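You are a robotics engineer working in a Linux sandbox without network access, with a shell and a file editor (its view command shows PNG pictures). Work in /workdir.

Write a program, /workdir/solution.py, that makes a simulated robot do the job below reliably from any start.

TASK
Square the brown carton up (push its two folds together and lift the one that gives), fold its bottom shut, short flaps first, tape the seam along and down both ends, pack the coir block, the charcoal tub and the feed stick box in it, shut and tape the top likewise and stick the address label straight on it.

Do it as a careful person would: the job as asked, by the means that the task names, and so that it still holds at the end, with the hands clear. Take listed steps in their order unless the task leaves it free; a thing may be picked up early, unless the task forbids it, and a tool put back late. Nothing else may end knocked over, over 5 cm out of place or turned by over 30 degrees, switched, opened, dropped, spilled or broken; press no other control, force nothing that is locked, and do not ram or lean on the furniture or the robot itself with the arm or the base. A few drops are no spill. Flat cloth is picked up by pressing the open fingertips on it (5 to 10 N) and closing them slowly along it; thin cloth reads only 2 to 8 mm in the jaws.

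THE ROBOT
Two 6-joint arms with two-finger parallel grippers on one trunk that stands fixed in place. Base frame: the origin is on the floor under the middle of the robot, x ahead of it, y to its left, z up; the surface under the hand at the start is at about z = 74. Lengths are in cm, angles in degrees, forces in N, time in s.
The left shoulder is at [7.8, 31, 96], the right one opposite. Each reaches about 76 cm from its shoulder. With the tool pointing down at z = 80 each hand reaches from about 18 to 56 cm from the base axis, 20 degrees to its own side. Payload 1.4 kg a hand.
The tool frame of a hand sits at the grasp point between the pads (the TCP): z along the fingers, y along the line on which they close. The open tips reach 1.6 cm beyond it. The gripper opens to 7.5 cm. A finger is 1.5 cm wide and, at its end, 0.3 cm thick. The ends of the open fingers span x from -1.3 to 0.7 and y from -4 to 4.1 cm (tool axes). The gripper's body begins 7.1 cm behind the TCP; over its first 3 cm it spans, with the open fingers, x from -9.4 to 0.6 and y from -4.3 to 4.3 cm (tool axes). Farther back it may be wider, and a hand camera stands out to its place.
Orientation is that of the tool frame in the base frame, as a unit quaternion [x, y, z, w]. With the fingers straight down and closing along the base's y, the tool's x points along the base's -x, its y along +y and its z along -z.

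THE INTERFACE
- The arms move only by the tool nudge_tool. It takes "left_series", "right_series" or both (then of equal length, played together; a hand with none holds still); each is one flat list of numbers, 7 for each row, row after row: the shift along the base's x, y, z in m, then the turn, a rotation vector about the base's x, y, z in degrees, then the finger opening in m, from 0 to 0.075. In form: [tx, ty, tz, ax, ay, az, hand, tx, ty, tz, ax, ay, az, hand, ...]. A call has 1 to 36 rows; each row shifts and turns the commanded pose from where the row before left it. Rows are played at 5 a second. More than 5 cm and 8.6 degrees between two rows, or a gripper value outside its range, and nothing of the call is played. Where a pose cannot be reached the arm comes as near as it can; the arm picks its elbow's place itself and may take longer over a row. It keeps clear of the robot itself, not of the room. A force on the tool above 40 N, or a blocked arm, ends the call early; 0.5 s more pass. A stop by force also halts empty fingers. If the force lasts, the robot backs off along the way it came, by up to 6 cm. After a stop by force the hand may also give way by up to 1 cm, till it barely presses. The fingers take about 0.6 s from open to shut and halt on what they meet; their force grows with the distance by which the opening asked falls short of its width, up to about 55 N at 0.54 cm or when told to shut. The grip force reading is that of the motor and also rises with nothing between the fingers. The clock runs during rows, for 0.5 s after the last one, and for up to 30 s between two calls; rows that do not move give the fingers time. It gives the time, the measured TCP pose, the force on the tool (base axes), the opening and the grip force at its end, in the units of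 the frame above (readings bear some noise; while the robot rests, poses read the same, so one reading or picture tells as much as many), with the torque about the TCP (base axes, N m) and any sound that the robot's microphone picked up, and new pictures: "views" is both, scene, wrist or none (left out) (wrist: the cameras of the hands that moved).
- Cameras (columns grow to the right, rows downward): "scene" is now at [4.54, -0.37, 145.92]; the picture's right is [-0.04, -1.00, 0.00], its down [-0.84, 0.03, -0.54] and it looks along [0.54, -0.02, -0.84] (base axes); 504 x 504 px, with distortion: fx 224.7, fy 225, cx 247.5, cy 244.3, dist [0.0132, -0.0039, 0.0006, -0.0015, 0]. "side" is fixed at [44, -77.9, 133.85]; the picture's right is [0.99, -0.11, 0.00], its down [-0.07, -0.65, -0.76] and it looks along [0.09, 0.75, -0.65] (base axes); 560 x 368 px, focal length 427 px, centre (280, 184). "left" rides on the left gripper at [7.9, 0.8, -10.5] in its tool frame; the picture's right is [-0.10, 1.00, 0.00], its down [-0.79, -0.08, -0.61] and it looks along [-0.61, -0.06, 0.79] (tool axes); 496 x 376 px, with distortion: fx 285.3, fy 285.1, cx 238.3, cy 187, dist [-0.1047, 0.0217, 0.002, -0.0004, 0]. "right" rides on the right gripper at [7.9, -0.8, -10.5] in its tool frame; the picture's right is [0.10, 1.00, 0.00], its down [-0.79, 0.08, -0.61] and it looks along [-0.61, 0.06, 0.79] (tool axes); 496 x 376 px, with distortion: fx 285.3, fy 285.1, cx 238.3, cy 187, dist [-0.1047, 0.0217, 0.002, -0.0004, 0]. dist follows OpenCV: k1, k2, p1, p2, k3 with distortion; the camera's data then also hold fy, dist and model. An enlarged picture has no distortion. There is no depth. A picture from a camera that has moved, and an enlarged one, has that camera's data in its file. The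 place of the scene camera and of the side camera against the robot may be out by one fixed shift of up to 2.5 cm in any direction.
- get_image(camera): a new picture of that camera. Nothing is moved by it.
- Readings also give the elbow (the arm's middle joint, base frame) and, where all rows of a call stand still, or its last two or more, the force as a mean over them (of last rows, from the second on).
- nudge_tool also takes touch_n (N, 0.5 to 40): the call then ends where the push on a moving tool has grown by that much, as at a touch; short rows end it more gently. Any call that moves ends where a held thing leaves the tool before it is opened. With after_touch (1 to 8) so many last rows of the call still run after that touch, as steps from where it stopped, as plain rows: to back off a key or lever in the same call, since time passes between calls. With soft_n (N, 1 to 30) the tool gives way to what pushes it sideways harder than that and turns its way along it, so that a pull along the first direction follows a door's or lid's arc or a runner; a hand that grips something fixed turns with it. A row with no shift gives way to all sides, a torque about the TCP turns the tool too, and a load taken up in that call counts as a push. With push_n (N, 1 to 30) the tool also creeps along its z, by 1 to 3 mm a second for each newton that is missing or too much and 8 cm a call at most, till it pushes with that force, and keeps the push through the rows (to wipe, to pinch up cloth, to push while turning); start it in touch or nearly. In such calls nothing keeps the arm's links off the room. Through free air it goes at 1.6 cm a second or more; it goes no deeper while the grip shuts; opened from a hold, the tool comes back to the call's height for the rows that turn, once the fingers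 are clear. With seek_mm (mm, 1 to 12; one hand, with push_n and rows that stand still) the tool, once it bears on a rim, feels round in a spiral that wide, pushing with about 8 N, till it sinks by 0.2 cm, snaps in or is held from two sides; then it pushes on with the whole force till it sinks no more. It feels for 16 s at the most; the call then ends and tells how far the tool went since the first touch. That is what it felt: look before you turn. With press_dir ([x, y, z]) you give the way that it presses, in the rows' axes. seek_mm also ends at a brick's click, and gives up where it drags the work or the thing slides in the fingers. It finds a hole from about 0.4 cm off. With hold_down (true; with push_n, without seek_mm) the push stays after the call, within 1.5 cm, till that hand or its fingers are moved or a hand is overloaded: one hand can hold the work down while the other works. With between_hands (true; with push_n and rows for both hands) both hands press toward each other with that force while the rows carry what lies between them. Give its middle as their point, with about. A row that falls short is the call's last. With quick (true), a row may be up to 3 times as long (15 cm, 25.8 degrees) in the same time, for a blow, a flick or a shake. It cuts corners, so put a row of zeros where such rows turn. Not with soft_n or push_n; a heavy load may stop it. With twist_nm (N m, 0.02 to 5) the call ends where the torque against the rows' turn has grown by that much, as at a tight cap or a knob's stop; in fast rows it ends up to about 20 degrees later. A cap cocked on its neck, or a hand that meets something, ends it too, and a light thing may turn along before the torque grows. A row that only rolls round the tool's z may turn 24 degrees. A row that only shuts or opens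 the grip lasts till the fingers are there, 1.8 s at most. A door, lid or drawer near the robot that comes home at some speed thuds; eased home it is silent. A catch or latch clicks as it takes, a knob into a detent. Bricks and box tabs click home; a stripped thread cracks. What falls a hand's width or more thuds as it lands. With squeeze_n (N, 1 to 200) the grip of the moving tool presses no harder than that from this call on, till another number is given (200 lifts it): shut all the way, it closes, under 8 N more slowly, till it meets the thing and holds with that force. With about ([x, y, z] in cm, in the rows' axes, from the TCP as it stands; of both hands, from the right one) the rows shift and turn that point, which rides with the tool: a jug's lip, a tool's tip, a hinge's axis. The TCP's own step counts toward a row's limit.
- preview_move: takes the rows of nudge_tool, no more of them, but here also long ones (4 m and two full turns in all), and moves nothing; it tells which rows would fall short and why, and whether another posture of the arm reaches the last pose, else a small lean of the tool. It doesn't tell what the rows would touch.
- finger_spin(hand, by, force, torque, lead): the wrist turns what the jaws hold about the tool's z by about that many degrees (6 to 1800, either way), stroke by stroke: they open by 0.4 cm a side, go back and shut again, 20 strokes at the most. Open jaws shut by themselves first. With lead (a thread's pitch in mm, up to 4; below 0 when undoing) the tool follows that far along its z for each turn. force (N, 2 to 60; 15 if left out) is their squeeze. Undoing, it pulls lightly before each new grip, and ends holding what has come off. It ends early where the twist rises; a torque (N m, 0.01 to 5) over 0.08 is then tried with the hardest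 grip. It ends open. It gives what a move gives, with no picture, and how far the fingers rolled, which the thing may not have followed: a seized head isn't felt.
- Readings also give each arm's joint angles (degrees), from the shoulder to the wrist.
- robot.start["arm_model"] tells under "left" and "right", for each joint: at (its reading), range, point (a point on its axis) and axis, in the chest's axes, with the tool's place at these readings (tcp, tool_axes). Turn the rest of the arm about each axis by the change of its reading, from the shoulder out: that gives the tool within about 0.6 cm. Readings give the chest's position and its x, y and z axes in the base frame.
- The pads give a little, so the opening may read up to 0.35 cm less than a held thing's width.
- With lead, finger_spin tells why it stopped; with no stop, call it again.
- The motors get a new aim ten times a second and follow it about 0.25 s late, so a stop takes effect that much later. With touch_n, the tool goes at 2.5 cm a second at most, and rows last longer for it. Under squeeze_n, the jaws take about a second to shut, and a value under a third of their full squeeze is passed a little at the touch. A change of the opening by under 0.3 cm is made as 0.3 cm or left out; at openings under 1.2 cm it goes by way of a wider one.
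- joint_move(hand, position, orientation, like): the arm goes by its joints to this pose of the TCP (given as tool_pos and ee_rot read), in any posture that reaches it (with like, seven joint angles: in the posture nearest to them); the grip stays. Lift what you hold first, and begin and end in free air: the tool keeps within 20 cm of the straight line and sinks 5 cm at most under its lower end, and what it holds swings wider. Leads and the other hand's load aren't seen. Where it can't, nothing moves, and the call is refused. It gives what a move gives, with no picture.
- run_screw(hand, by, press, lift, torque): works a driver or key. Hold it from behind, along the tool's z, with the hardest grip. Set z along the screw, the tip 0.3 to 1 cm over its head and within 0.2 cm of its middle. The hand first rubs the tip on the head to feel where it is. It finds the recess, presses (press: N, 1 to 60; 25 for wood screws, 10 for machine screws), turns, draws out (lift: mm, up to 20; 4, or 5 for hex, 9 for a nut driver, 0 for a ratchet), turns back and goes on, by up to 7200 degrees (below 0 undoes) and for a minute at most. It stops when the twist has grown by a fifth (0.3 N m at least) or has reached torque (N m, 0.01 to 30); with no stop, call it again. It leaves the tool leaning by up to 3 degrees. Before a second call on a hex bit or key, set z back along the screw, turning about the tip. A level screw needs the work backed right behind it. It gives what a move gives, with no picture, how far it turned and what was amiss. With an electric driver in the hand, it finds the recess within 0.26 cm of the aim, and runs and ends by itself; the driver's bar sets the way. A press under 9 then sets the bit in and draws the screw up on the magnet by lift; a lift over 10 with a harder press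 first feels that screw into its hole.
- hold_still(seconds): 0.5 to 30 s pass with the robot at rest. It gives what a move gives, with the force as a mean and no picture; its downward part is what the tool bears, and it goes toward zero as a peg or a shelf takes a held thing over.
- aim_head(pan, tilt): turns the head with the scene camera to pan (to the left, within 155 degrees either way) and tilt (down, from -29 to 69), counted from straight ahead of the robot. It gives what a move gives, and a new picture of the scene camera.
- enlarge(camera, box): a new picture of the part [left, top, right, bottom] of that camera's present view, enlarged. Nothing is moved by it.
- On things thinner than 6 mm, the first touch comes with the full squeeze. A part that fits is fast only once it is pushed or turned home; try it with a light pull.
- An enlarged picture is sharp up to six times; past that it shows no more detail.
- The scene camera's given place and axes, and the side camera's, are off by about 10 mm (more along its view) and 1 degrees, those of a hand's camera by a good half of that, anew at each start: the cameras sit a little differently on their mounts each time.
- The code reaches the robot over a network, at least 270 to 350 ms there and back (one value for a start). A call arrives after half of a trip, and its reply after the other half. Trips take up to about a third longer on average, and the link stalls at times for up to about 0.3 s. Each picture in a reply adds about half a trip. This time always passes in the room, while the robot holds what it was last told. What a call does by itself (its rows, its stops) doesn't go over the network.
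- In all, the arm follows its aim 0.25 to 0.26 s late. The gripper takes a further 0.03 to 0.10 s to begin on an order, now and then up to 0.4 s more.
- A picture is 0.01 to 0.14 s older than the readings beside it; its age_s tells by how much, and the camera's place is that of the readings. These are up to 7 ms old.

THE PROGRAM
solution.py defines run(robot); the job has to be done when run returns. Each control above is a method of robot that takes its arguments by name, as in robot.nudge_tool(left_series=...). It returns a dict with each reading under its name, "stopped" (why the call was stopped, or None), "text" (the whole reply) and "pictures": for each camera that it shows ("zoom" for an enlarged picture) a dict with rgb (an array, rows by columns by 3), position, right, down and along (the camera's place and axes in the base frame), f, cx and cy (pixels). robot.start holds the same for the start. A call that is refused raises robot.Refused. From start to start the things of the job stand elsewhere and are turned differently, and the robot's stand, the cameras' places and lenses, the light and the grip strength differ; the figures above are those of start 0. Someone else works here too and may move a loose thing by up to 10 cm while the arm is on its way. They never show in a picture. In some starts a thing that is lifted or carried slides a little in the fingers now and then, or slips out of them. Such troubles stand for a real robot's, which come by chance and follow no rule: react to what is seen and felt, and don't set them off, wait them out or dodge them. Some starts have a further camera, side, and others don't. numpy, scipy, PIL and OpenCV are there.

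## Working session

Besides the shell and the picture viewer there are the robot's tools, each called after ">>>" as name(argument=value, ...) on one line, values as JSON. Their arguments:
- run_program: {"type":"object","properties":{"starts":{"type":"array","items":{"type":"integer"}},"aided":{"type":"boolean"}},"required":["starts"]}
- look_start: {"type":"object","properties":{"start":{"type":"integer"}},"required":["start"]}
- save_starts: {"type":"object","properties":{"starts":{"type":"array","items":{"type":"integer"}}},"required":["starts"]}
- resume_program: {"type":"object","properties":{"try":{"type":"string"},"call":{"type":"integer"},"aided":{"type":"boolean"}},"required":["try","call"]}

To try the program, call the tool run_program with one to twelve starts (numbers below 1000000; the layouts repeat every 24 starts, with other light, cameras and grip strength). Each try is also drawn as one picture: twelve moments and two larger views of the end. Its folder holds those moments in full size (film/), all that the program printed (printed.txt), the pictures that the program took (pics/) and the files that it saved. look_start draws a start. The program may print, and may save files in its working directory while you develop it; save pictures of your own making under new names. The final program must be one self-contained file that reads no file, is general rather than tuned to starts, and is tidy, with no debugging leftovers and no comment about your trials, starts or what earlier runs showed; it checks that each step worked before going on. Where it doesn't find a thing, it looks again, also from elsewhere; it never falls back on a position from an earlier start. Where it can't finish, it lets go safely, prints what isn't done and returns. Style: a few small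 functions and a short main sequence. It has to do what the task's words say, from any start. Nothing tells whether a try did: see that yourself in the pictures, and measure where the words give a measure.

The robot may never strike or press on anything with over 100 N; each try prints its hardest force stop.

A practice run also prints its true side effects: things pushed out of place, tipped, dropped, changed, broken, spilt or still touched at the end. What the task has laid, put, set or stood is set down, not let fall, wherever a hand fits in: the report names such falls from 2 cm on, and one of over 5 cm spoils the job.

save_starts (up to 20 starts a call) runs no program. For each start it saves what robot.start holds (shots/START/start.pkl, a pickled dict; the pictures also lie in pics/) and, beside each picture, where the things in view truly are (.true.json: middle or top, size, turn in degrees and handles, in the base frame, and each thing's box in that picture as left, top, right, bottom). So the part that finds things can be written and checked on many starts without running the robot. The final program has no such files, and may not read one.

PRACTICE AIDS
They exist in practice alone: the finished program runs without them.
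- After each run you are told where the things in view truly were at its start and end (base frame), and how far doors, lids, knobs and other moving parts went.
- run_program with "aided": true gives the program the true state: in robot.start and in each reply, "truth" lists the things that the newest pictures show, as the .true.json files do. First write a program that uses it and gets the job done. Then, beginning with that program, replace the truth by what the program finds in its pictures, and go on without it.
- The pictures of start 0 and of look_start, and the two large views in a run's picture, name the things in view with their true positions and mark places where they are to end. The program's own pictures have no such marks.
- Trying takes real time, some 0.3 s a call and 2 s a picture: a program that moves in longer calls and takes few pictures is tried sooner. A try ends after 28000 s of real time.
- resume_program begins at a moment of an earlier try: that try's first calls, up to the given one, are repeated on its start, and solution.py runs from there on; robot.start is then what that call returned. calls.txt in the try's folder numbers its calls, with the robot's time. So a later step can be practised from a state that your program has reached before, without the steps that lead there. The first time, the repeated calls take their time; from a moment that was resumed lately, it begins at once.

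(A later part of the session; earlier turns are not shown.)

```bash
cd /workdir; cat src/dev1.py src/harness.py tmp/e.py; cat m; cat tmp/dry.py; cat tmp/all.sh tmp/lg.sh tmp/tr.sh
```

```text
import time, sys as _sys
np.set_printoptions(precision=2, suppress=True, linewidth=200)
DRY=False; VIEWS=[]; TAG=['']; LOG=[]; TRACE=[]; JOB=[None]
def log(*a): s=' '.join(str(x) for x in a); LOG.append(s); TRACE.append(s)
def tdict(r): return {t['name']:t for t in r.get('truth') or []}
def flat_truth(T):
    b=T['brown carton back wall']; yaw=bearing(-np.array(b['axis'])); c=np.array(b['centre'])+15*heading(yaw+90); return level(c[0],c[1],yaw)
TN={COIR:COIR,FEED:FEED,TUB:TUB,GUN:'green tape gun',LABEL:LABEL}
def thing_truth(n,t):
    x=t[TN[n]]; return level(*x['centre'][:2],x['yaw']+90*(n==LABEL),KINDS[n].z)
def box(c,h): return np.array([np.array(c)+vec(a,b,0)*h for a in(-1,1) for b in(-1,1)])
def ortho(view,origin,ex,ey,x0,x1,y0,y1,k=30,grid=True):
    xs=np.arange(x0,x1,1/k); ys=np.arange(y1,y0,-1/k); P=origin+xs[None,:,None]*ex+ys[:,None,None]*ey
    px=view.pixels(P).astype(np.float32); im=cv2.remap(view.rgb,px[...,0],px[...,1],cv2.INTER_CUBIC).copy()
    if grid:
        for x in range(int(np.ceil(x0)),int(x1)+1):
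            for y in range(int(np.ceil(y0)),int(y1)+1): cv2.circle(im,(int((x-x0)*k),int((y1-y)*k)),2 if x%5==0 and y%5==0 else 1,(255,0,0) if x and y else (0,255,0),-1)
    return im
Pose.__repr__=lambda p:'P(%.1f,%.1f,%.1f;%.0f)'%(*p.pos,bearing(p.axes[:,0]))
def caller(skip=('move','set_grip','touch','travel','park','_dbg','<lambda>','clamp','roll_along','_v2','zoom','look','_view')):
    f=_sys._getframe(2); via=''
    while f.f_code.co_name in skip: via=f.f_code.co_name[:4]+'.'; f=f.f_back
    return '%s:%d %s'%(f.f_code.co_name,f.f_lineno,via)
def fit_carton(t,prior):
    c=prior.changed(); obs={}
    for n,x in t.items():
        if n.startswith('brown carton') and 'now' in x:
            w=n.split()[2:]
            if w[1]=='wall':
                c.angle=180-x['now'] if w[0]=='back' else x['now']; obs[w[0]]=x['centre']
            else:
                k=(w[0],BOTTOM if w[1]=='bottom' else TOP); c.flaps[k]=x['now']; obs[k]=x['centre']
    if 'brown carton' in t: obs['front']=t['brown carton']['centre']
    c.err=9; c.obs=set(obs)
    if len(obs)<3: return c
    P=c.changed(pose=Pose()).panels(); a=np.array([P[k][0].pos for k in obs]); b=np.array(list(obs.values()))
    R=Rotation.align_vectors(b-b.mean(0),a-a.mean(0))[0].as_matrix(); c.pose=Pose(b.mean(0)-R@a.mean(0),R); c.err=abs(c.pose@a-b).max(); return c
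def cstr(c):
    return 'C%s roll %.0f z %.1f ang %.0f '%(c.stance().round(1),np.degrees(c.pose.axes[2,1]),c.corners()[:,2].min()-TABLE,c.angle)+' '.join('%s%s=%.0f'%(k[0][0],'bt'[k[1]>0],a) for k,a in sorted(c.flaps.items(),key=lambda i:i[0][::-1]) if abs(a)>1.5 and k in getattr(c,'obs',[k]))
_move=Rig.move
def _dbg(s,ways,**k):
    who=caller(); ok=_move(s,ways,**k); st=s.state; o='  #%d t%.0f %s'%(s.robot.n,st['t'],who)
    for h in ways:
        p=s.pose(h); o+=' %s tip%s lag%s F%s w%.2f'%(h[0].upper(),(p@TIP).round(1),(p@TIP-s.aim(h)@TIP).round(1),s.force(h).round(0),s.width(h))
    o+=''.join(' ['+l[:60]+']' for l in st['text'].split('\n') if 'heard' in l)
    t=tdict(st)
    if t and getattr(JOB[0],'carton',None):
        c=fit_carton(t,JOB[0].carton)
        if c.err<9: o+='\n         '+cstr(c)
        for h,(n,g) in JOB[0].held.items():
            if TN[n] in t: o+=' | %s in hand %s'%(n[:4],((s.pose(h)@g.inverse()).inverse()@t[TN[n]]['centre']).round(1))
    TRACE.append(o)
    if not ok and 'touc' not in who:
        log('  !! #%d %s'%(s.robot.n,who),[l[:170] for l in st['text'].split('\n') if 'reach' in l or l.startswith('stopped')])
    return ok
Rig.move=_dbg
def why(S,h,pose,boxes,width,other=None):
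    q,m=S.rig.arms[h].joints(pose); b=S.balls(h,pose,width,q); g=boxes.gaps(b)
    return 'q%s m%.0f box%.1f@%d stand%.1f'%(q.round(0),m,g.min(),g.argmin(),S.stand.gaps(b[:-2]).min())+('' if other is None else ' other%.1f'%ball_gap(b,other))
_best=Space.best
def _fmt(o): return ' '.join(str((x[:,2].round(1),x[:,0].round(1)) if getattr(x,'shape',0)==(3,3) else _fmt(x) if isinstance(x,tuple) else round(float(x),2) if isinstance(x,(float,np.floating)) else x) for x in (o if isinstance(o,tuple) else [o]))
def _best2(options,rooms,what,*a,**k):
    options=list(options); t0=time.process_time()
    try:
        o=_best(options,rooms,what,*a,**k)
        log('   >',what,_fmt(o),'room %.1f'%min(rooms(o)),'%.0fs'%(time.process_time()-t0)); return o
    except Failed:
        R=sorted([(-min(r),i,r) for i in range(0,len(options),1+len(options)//400) for r in [list(rooms(options[i]))]])
        for _,i,r in R[:2]: log('   no',what,_fmt(options[i]),np.array(r))
        if not R: log('   no options',what)
        raise
Space.best=staticmethod(_best2)
_v=Rig._view
def _v2(s,camera,reply,name):
    v=_v(s,camera,reply,name); v.truth=tdict(reply); v.tag=TAG[0]+' '+caller(); v.call=s.robot.n; job=JOB[0]
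    v.prior=getattr(job,'carton',None); v.places=dict(job.places); v.held=dict(job.held); v.hands={h:s.pose(h) for h in SIDE}
    v.balls=np.vstack([job.space.balls(h,s.pose(h)) for h in SIDE]); VIEWS.append(v); return v
Rig._view=_v2
def sidezoom(rig,centre,half):
    r=rig.robot
    if 'side' not in r.start['pictures']: return {}
    v=View(r.start['pictures']['side']); p=v.pixels(centre); k=half*v.focal[0]/norm(centre-v.camera.pos); kx=k*560/368
    return tdict(r.enlarge(camera='side',box=[float(max(0,p[0]-kx)),float(max(0,p[1]-k)),float(min(560,p[0]+kx)),float(min(368,p[1]+k))]))
_put=Job.put
def _put2(job,n,pose):
    _put(job,n,pose); t=VIEWS[-1].truth if VIEWS else {}; who=caller(())
    if TN[n] in t and who.split(':')[0] in('locate','confirm','look_round'):
        T=thing_truth(n,t); log('    %s %s %s err %s %.0f'%(who,n[:6],pose,(pose.pos-T.pos)[:2].round(1),wrap(bearing(pose.axes[:,0])-bearing(T.axes[:,0]),180)*(n!=TUB)))
Job.put=_put2
_la=look_again
def look_again(job,view,kind,before):
    p=_la(job,view,kind,before)
    if p is None or kind is FLAT: log('    again',before,p)
    return p

import pickle as _pk, traceback as _tb, types as _ty
class _Count:
    def __init__(s,robot,n,start): s._r=robot; s.n=n; s.start=start; s.Refused=robot.Refused
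    def __getattr__(s,name):
        def call(**kw):
            s.n+=1; return getattr(s._r,name)(**kw)
        return call
def _reg():
    m=_ty.ModuleType('sol'); _sys.modules['sol']=m
    for k,v in list(globals().items()):
        if isinstance(v,type) and v.__module__ in(__name__,'builtins','sol') and k[0].isupper() and k!='Rotation':
            try: v.__module__='sol'; setattr(m,k,v)
            except TypeError: pass
def run(robot):
    _reg(); t0=time.time()
    if _RESUME:
        n,start,job=_pk.load(open(_RESUME,'rb')); r=_Count(robot,n,start); job.rig.robot=r; job.rig.state=robot.start if 'left_tool_pos' in robot.start else job.rig.state
    else:
        r=_Count(robot,0,robot.start); job=Job(r)
    JOB[0]=job; end='ok'; k=-1
    globals()['print']=log
    try:
        for k in range(_FIRST,_LAST+1):
            what,step,*args=STEPS[k]; TAG[0]=str(k)
            if _ONCE: globals()[step.__name__](job,*args)
            else: attempt(job,globals()[step.__name__],*args)
            job.rig.robot=None; _pk.dump((r.n,r.start,job),open('ck_%d.pkl'%k,'wb')); job.rig.robot=r
            log('-- %d %s done, call %d, t %.0f, real %.0f'%(k,what,r.n,job.rig.state['t'],time.time()-t0))
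        if 'extra' in globals(): extra(job)
    except Exception as e:
        end='FAILED %r'%e; log(_tb.format_exc()[-700:])
    del globals()['print']
    if not DRY: _pk.dump(VIEWS,open('views.pkl','wb'))
    open('log.txt','w').write('\n'.join(LOG)+'\n'); open('trace.txt','w').write('\n'.join(TRACE)+'\n')
    print('step',k,end,'troubles',sum(l.startswith('Trouble') for l in LOG),'real %.0f'%(time.time()-t0))
def true_carton(job,v):
    t=dict(v.truth)
    if t and len([n for n in t if n.startswith('brown carton')])<7: t.update(sidezoom(job.rig,job.carton.middle(),20))
    v.true=fit_carton(t,job.carton); return v.true
def cdiff(c,t):
    if t.err>1: return 'no truth'
    fl=[k for k in c.flaps if k in t.obs and abs(c.flaps[k]-t.flaps[k])>3]
    return 'err %s ang %+.0f '%((c.stance()-t.stance()).round(1),c.angle-t.angle)+' '.join('%s%s %.0f/%.0f'%(k[0][0],'bt'[k[1]>0],c.flaps[k],t.flaps[k]) for k in fl)
_cl=carton_likenesses; _LK=[]
def carton_likenesses(job,radius):
    _LK.append(_cl(job,radius)); return _LK[-1]
_see=see_carton
def see_carton(job,park=True):
    _LK.clear()
    try: _see(job,park)
    finally:
        if _LK:
            f=_LK[-1][1]; f.view.fit=job.carton
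            log('    saw',cstr(job.carton),'q%.2f'%f.quality(job.carton),'SEARCHED'*(len(_LK)>1),cdiff(job.carton,true_carton(job,f.view)))
_cc=confirm_carton
def confirm_carton(job):
    try: _cc(job)
    finally:
        c=_LK[-1][0]; k=climb(c.score,job.carton,3,.3); g=c.score(k)-c.score(job.carton); c.view.true=fit_carton(c.view.truth,job.carton)
        if g>10: log('    confirm gain %.0f off %.1f q%.2f'%(g,k.pose.gap(job.carton.pose)[0],c.quality(job.carton)),cdiff(job.carton,c.view.true))
#!/usr/bin/env python3
"""m FIRST-LAST [RUN] [+once] : builds solution.py = src/[a-y]_*.py + dev1 + tmp/e.py + harness; with RUN resumes from its ck_(FIRST-1)"""
import sys,glob,os,pickle,pickletools
os.chdir('/workdir'); fl=[x for x in sys.argv[1:] if x[0]=='+']; a=[x for x in sys.argv[1:] if x[0]!='+']
src=''.join(open(f).read() for f in sorted(glob.glob('src/[a-y]_*.py'))+['src/dev1.py','tmp/e.py'])
res=None; first,last=map(int,a[0].split('-'))
if len(a)>1:
    runs=[r for r in sorted(glob.glob('/workdir/runs/'+(a[1] if '_' in a[1] else a[1]+'*'))) if os.path.exists(r+'/ck_%d.pkl'%(first-1))]
    res=runs[-1]+'/ck_%d.pkl'%(first-1)
    n=next(arg for op,arg,_ in pickletools.genops(open(res,'rb')) if op.name.startswith('BININT'))
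    print('resume',os.path.basename(runs[-1]),'call',n)
open('solution.py','w').write(src+'\n_FIRST,_LAST=%d,%d\n_RESUME=%r\n_ONCE=%r\n'%(first,last,res,'+once' in fl)+open('src/harness.py').read())
compile(open('solution.py').read(),'solution.py','exec')
"""dry.py START [+v]: dry run of solution.py on a kinematic mock (no contacts; perception = expectation)"""
import sys,os,pickle,copy,glob,json,numpy as np
S=int(sys.argv[1]); os.makedirs('/tmp/dry/%d'%S,exist_ok=True); os.chdir('/tmp/dry/%d'%S)
g={'__name__':'sol'}; exec(compile(open('/workdir/solution.py').read(),'solution.py','exec'),g); globals().update({k:v for k,v in g.items() if k[0]!='_'})
g['DRY']=True; g['_ONCE']=True
for x in sys.argv[2:]:
    if x[0]!='+':
        a,b=map(int,x.split('-')); g['_FIRST'],g['_LAST']=a,b
        if a: g['_RESUME']='ck_%d.pkl'%(a-1)
def _rp(job,seam):
    L=sys._getframe(1).f_locals
    return vec(0,3*(L.get('height',-9)>0),-3*(L.get('along',0)>11.5))
g['roller_place']=_rp
LAY=pickle.load(open('/workdir/tmp/layouts.pkl','rb'))[S]
def get_to_know(job):
    job.rig.move(PARK,speed=4); job.edge=LAY['edge']; job.expect(Carton(level(*LAY['flat'])))
    job.space.things['poster']=[(level(*LAY['poster'])@Pose(axes=rot(Y,15))@Pose((10,0,12)),vec(10,30,18))]
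    for n in KINDS: job.put(n,level(*LAY[n],KINDS[n].z))
    if '+cal' in sys.argv:
      for h in SIDE:
        P=looking_poses(job.space,h,job.carton.pose@FLAT_MIDDLE,7); log('poses',len(P))
        for p in P: job.space.travel(h,p)
        job.park(h)
    job.homes=dict(job.places)
def see_carton(job,park=True):
    if park: job.park()
def touch(rig,hand,d,dist): rig.move({hand:rig.aim(hand)+d*(dist-1.5)}); return rig.pose(hand)
_sg=Rig.set_grip
def set_grip(rig,hand,w,**k):
    f=sys._getframe(1); r=_sg(rig,hand,w,**k)
    if w==0 and f.f_code.co_name in('take_gun','take_good'): r=rig.robot.fix[hand]=rig.state[hand+'_gripper_width']=2.2 if f.f_code.co_name=='take_gun' else SIZES[f.f_locals['name']][1]
    elif w>0: rig.robot.fix[hand]=0
    return r
Rig.touch=touch; Rig.set_grip=set_grip
g.update(get_to_know=get_to_know,see_carton=see_carton,confirm_carton=lambda job:0,see_flat=lambda job:0,confirm_flat=lambda job:0,
  locate=lambda *a,**k:0,confirm=lambda *a:Pose())
if 'dry_hooks' in g: g['dry_hooks'](g)
class Refused(Exception): pass
class Mock:
    Refused=Refused
    def __init__(s):
        g['_reg']()
        if g['_RESUME']: n,s.s0,job=pickle.load(open(g['_RESUME'],'rb')); st=job.rig.state
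        else: st=s.s0=pickle.load(open('/workdir/shots/%s/start.pkl'%S,'rb'))
        st=dict(st,truth=[]); s.start=dict(st); s.st=dict(st); s.fix={h:0 for h in SIDE}
        s.p={h:(job.rig.sent[h] if g['_RESUME'] else Pose(st[h+'_tool_pos'],Rotation.from_quat(st[h+'_ee_rot']).as_matrix())) for h in SIDE}
    def out(s,**k):
        for h,p in s.p.items(): s.st[h+'_tool_pos']=list(p.pos); s.st[h+'_ee_rot']=list(Rotation.from_matrix(p.axes).as_quat())
        s.st.update(stopped=None,text=''); return dict(s.st,**k)
    def nudge_tool(s,**k):
        text=''
        for h in SIDE:
            if h+'_series' in k:
                R=np.reshape(k[h+'_series'],(-1,7)); assert 1<=len(R)<=36
                for r in R:
                    assert norm(r[:3])<=.05 and norm(r[3:6])<=8.6,('row too long',r)
                    s.p[h]=Pose(s.p[h].pos+r[:3]*100,from_rotvec(r[3:6])@s.p[h].axes); q,m=joints_for(h,s.p[h])
                    if m<-2.5 and not text: text='!'; log('   DRY: limit',caller(('move','_dbg','call','travel','nudge_tool','clamp','roll_along')),h,q.round(0),round(m))
                s.st[h+'_gripper_width']=R[-1,6]*100 or s.fix[h]; s.st['t']+=len(R)*.2/(1+('left_series' in k and 'right_series' in k))
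        return s.out()
    def __getattr__(s,n): return lambda **k: s.out()
mock=Mock(); g['_Count'].fix=mock.fix
print('%2d'%S,end=' '); g['run'](mock)
print('\n'.join(l for l in LOG if '+v' in sys.argv or 'DRY' in l or l.startswith(('   no','Trace'))))
#!/bin/bash
# dry run on all layouts
cd /workdir; seq 0 23 | xargs -P2 -I{} sh -c "OMP_NUM_THREADS=1 OPENBLAS_NUM_THREADS=1 python tmp/dry.py {} $* > /tmp/dry/o_{}.txt 2>&1"
for s in $(seq 0 23); do grep -v '^$' /tmp/dry/o_$s.txt | grep -v 'no take the \(coir\|feed\|char\)' | grep -v '^ *\(File\|\^\|~\|Trace\)' | cut -c1-200 | head -${N:-5}; done
#!/bin/bash
# lg.sh RUN_startN [fromstep] : concise log
f=/workdir/runs/$1/log.txt; a=${2:-0}
if [ $a -gt 0 ]; then sed -n "/^-- $((a-1)) /,\$p" $f | grep . > /tmp/lg.txt || cp $f /tmp/lg.txt; else cp $f /tmp/lg.txt; fi
grep -v '^   > \|look_round\|^  File\|^ *[~^]\+$\|Traceback' /tmp/lg.txt | sed 's/roll -\?0 z -\?0.0 //; s/the force on the tool changed by as much.*/touch/' | cut -c1-${W:-175}
#!/bin/bash
# tr.sh RUN_startN firstcall lastcall
awk -v a=$2 -v b=$3 '/^  #/{n=substr($1,2)+0} n>=a&&n<=b' /workdir/runs/$1/trace.txt | sed 's/roll -\?0 z -\?0.0 //; s/  */ /g; s/\[ /[/g' | awk '/^ C\[/{printf " ||%s",$0;next}{printf "\n%s",$0}' | cut -c1-${W:-235}; echo
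```

```bash
cd /workdir; for s in 7 0 3; do echo == $s; grep -n 'walk' runs/073_start$s/trace.txt | tail -7 | cut -d: -f1 | tr '\n' ' '; a=$(grep 'walk' runs/073_start$s/trace.txt | grep 'clam' | tail -6 | head -1 | sed 's/  #\([0-9]*\).*/\1/'); W=200 tmp/tr.sh 073_start$s $a $((a+7)); done
```

```text
== 7
624 626 628 630 632 634 636 
 #379 t1215 walk:1517 clam. L tip[47.8 -9.2 79.3] lag[-0.1 -0. 0.1] F[-2. 2. 2.] w0.00 R tip[51.7 -32.4 78.5] lag[-0. -0.6 -0.7] F[4. -2. -3.] w0.00 || C[55.6 -20. 9.9 177.8] ang 90 bb=90 fb=83 lb=90 
 #380 t1217 walk:1518 clam. L tip[47.8 -9.8 79.5] lag[0. 0.7 -0.7] F[1. 11. -0.] w0.00 R tip[51.3 -31.4 78.6] lag[1.4 -2.6 -1.2] F[-2. -11. 2.] w0.00 || C[55.6 -19.5 9.2 177.9] ang 90 bb=90 fb=83 lb=9
 #381 t1220 walk:1520 clam. L tip[44.5 -12.7 79.5] lag[-0.3 0.5 -1.3] F[-1. 9. -3.] w0.00 R tip[52.1 -33.3 78.6] lag[1.4 -2.4 -1.4] F[2. -7. 3.] w0.00 || C[54. -20.8 20.5 177.6] roll 0 z 0.1 ang 90 bb
 #382 t1222 walk:1520 clam. L tip[41.7 -15.5 79.6] lag[-0.6 0.4 -1.8] F[-1. 6. -3.] w0.00 R tip[52.5 -34.7 78.6] lag[1.3 -2.1 -1.3] F[7. -11. 2.] w0.00 || C[52.3 -22. 29.5 177.5] roll 0 z 0.1 ang 90 b
 #383 t1224 walk:1521 clam. L tip[41.3 -15.3 79.3] lag[-0. -0.1 0. ] F[1. 0. 1.] w0.00 R tip[52.7 -35.5 78.6] lag[-0.1 -0.4 -0.6] F[-4. 4. 2.] w0.00 || C[52.3 -22. 29.6 177.5] roll -0 z 0.1 ang 90 bb=
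 #384 t1226 walk:1522 clam. L tip[40.1 -13.1 79.1] lag[-0. -0. -0.1] F[2. -2. -2.] w0.00 R tip[53.9 -37.7 78.7] lag[-0.2 -0.4 -0.5] F[-4. 4. 1.] w0.00 || C[52.3 -22. 29.6 177.5] roll -0 z 0.1 ang 90 b
 #386 t1235 see_carton:1231 park. L tip[23.9 42. 97.4] lag[0.1 0. 0. ] F[2. 0. 0.] w0.00 || C[52.3 -22. 29.6 177.5] roll -0 z 0.1 ang 90 bb=90 fb=90 lb=90 rb=90 bt=2 ft=17

== 0
511 513 515 517 519 520 522 
 #301 t994 walk:1518 clam. L tip[41.2 -11.2 84. ] lag[0.2 1.2 -2.6] F[-8. 16. 0.] w0.00 R tip[50.9 -31.2 83.5] lag[1.3 -1.5 -0.6] F[5. -13. 2.] w0.00 || C[49.3 -20. 26.3 180. ] ang 87 bb=87 fb=90 lb=9
 #302 t1000 walk:1520 clam. L tip[28.5 -18.5 88.3] lag[-0.9 0.1 -1.9] F[-6. 11. 2.] w0.00 R tip[40. -37.8 86.7] lag[2. -2.2 -1.7] F[3. -9. -2.] w0.00 || C[35.7 -27.2 32.2 213.4] roll 4 z 0.0 ang 87 bb
 #303 t1004 walk:1520 clam. L tip[37.4 -12.7 84.3] lag[0. 0. 0.] F[-0. 0. -2.] w0.00 R tip[48.6 -32.6 86.4] lag[0. 0. 0.] F[2. -4. 0.] w0.00 || C[41.7 -23.5 27.8 254.8] roll 0 z -0.1 ang 88 bb=87 fb=9
 !! #303 walk:1520 clam. ['stopped in row 15 (right hand): the force on the tool passed its limit at 46 N (the readings are from after the stop); the commanded pose is now the measured one']
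 #304 t1006 walk:1521 clam. L tip[38.2 -12. 83.1] lag[-0.1 -0. -0.1] F[-2. 4. 1.] w0.00 R tip[49.7 -31.7 83.8] lag[-0.1 0.1 0.6] F[-4. -2. 5.] w0.00 || C[41.4 -23.3 28.8 270.1] roll 3 z -0.4 ang 88 bb
 #305 t1007 walk:1522 clam. L tip[37.2 -10. 83.7] lag[0.1 -0.2 0.5] F[1. -2. -3.] w0.00 R tip[50.6 -33.5 83.4] lag[-0.4 0.6 0.2] F[-5. 3. 2.] w0.00 || C[41.5 -23.2 28.3 270. ] roll 0 z -0.4 ang 88 bb=
 #307 t1017 see_carton:1231 park. L tip[24.1 41.7 97.8] lag[0.3 -0.3 0.4] F[1. 0. -2.] w0.00 || C[41.5 -23.2 28.3 270. ] ang 88 bb=90 fb=90 lb=90 rb=90 rt=-14
 #308 t1022 see_carton:1231 park. R tip[19.3 -56.6 98.4] lag[-0.5 0.3 0. ] F[0. -2. 2.] w0.00 || C[41.5 -23.2 28.3 270. ] roll 0 z -0.7 ang 88 bb=90 fb=93 lb=82 rb=90 rt=-14
 saw C[40.9 -22.9 28.4 270. ] ang 87 bb=87 fb=93 lb=82 rb=92 bt=2 lt=2 rt=-13 q0.96 err [-0.6 0.3 0.1 -0. ] ang -0 
-- 7 turn the carton upright done, call 309, t 1022, real 1160
 > bring the coir block near left P(48.7,3.2,74.0;-177) P(0.0,0.0,3.3;0) -1.42 P(45.5,2.0,74.0;120) room 2.6 0s

== 3
369 371 373 375 377 379 381 
 #228 t762 walk:1517 clam. L tip[41.1 -9.9 83.6] lag[-0. -0.2 -0.1] F[-2. 3. 1.] w0.00 R tip[51.8 -30.5 83.7] lag[0.2 -0.1 -0. ] F[2. -5. -3.] w0.00 || C[49.2 -18.8 26.9 180. ] ang 90 bb=90 fb=90 lb=9
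 #229 t765 walk:1518 clam. L tip[40.9 -10.2 83.6] lag[-0.7 2.1 -3.7] F[-8. 14. 1.] w0.00 R tip[51.7 -29.8 83.5] lag[1.5 -1.3 -0.6] F[6. -13. 1.] w0.00 || C[49.2 -18.6 28.2 179.9] ang 90 bb=90 fb=90 lb
 #230 t771 walk:1520 clam. L tip[26.8 -17.8 88.2] lag[-1.6 0.8 -2.8] F[-6. 8. 2.] w0.00 R tip[38.6 -37. 86.8] lag[2.4 -1.9 -1.7] F[6. -8. -1.] w0.00 || C[34.4 -26.2 30.4 212.5] roll 2 z 0.0 ang 90 bb=
 #231 t775 walk:1520 clam. L tip[38.6 -10.9 87. ] lag[-1.7 0.7 -2.5] F[-7. 10. 1.] w0.00 R tip[50.6 -29.8 85.8] lag[2.2 -1.8 -1.2] F[1. -6. 0.] w0.00 || C[44.4 -20.4 31.1 247.1] roll 2 z -0.1 ang 90 b
 #232 t777 walk:1521 clam. L tip[38.6 -10.4 86.2] lag[-0.1 -0.3 -0.1] F[4. -2. -1.] w0.00 R tip[50.5 -30.3 86. ] lag[0.3 -0.1 -0.3] F[-5. 2. 1.] w0.00 || C[44.4 -20.4 32.3 270. ] roll 0 z -0.6 ang 90 
 #233 t779 walk:1522 clam. L tip[37.4 -8.3 86. ] lag[-0.1 -0.3 -0.3] F[4. -3. -2.] w0.00 R tip[51.6 -32.3 86.1] lag[0.1 -0. -0.2] F[-5. 5. 1.] w0.00 || C[44.4 -20.4 32.3 270. ] roll 0 z -0.6 ang 90 bb
 #234 t786 see_carton:1231 park. L tip[24. 41.8 97.3] lag[0.2 -0.2 -0.1] F[2. 0. 1.] w0.00 || C[44.4 -20.4 32.3 270. ] roll 0 z -0.6 ang 90 bb=90 fb=90 lb=90 rb=83
 #235 t791 see_carton:1231 park. R tip[20.1 -56.8 98.4] lag[0.3 0. -0. ] F[-3. 3. -2.] w0.00 || C[44.4 -20.4 32. 269.9] roll 0 z -3.9 ang 90 bb=60 fb=93 lb=82 rb=83
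 saw C[42.4 -19.4 33.5 270. ] ang 93 bb=60 fb=93 lb=82 rb=83 bt=2 ft=7 lt=3 rt=9 q0.80 SEARCHED err [-2. 1. 1.5 0.1] ang +3 rt 9/0
-- 7 turn the carton upright done, call 239, t 791, real 895
 > bring the coir block near left P(38.5,15.3,74.0;180) P(0.0,0.0,3.3;0) -1.45 P(37.8,12.0,74.0;120) room 2.6 0s
```

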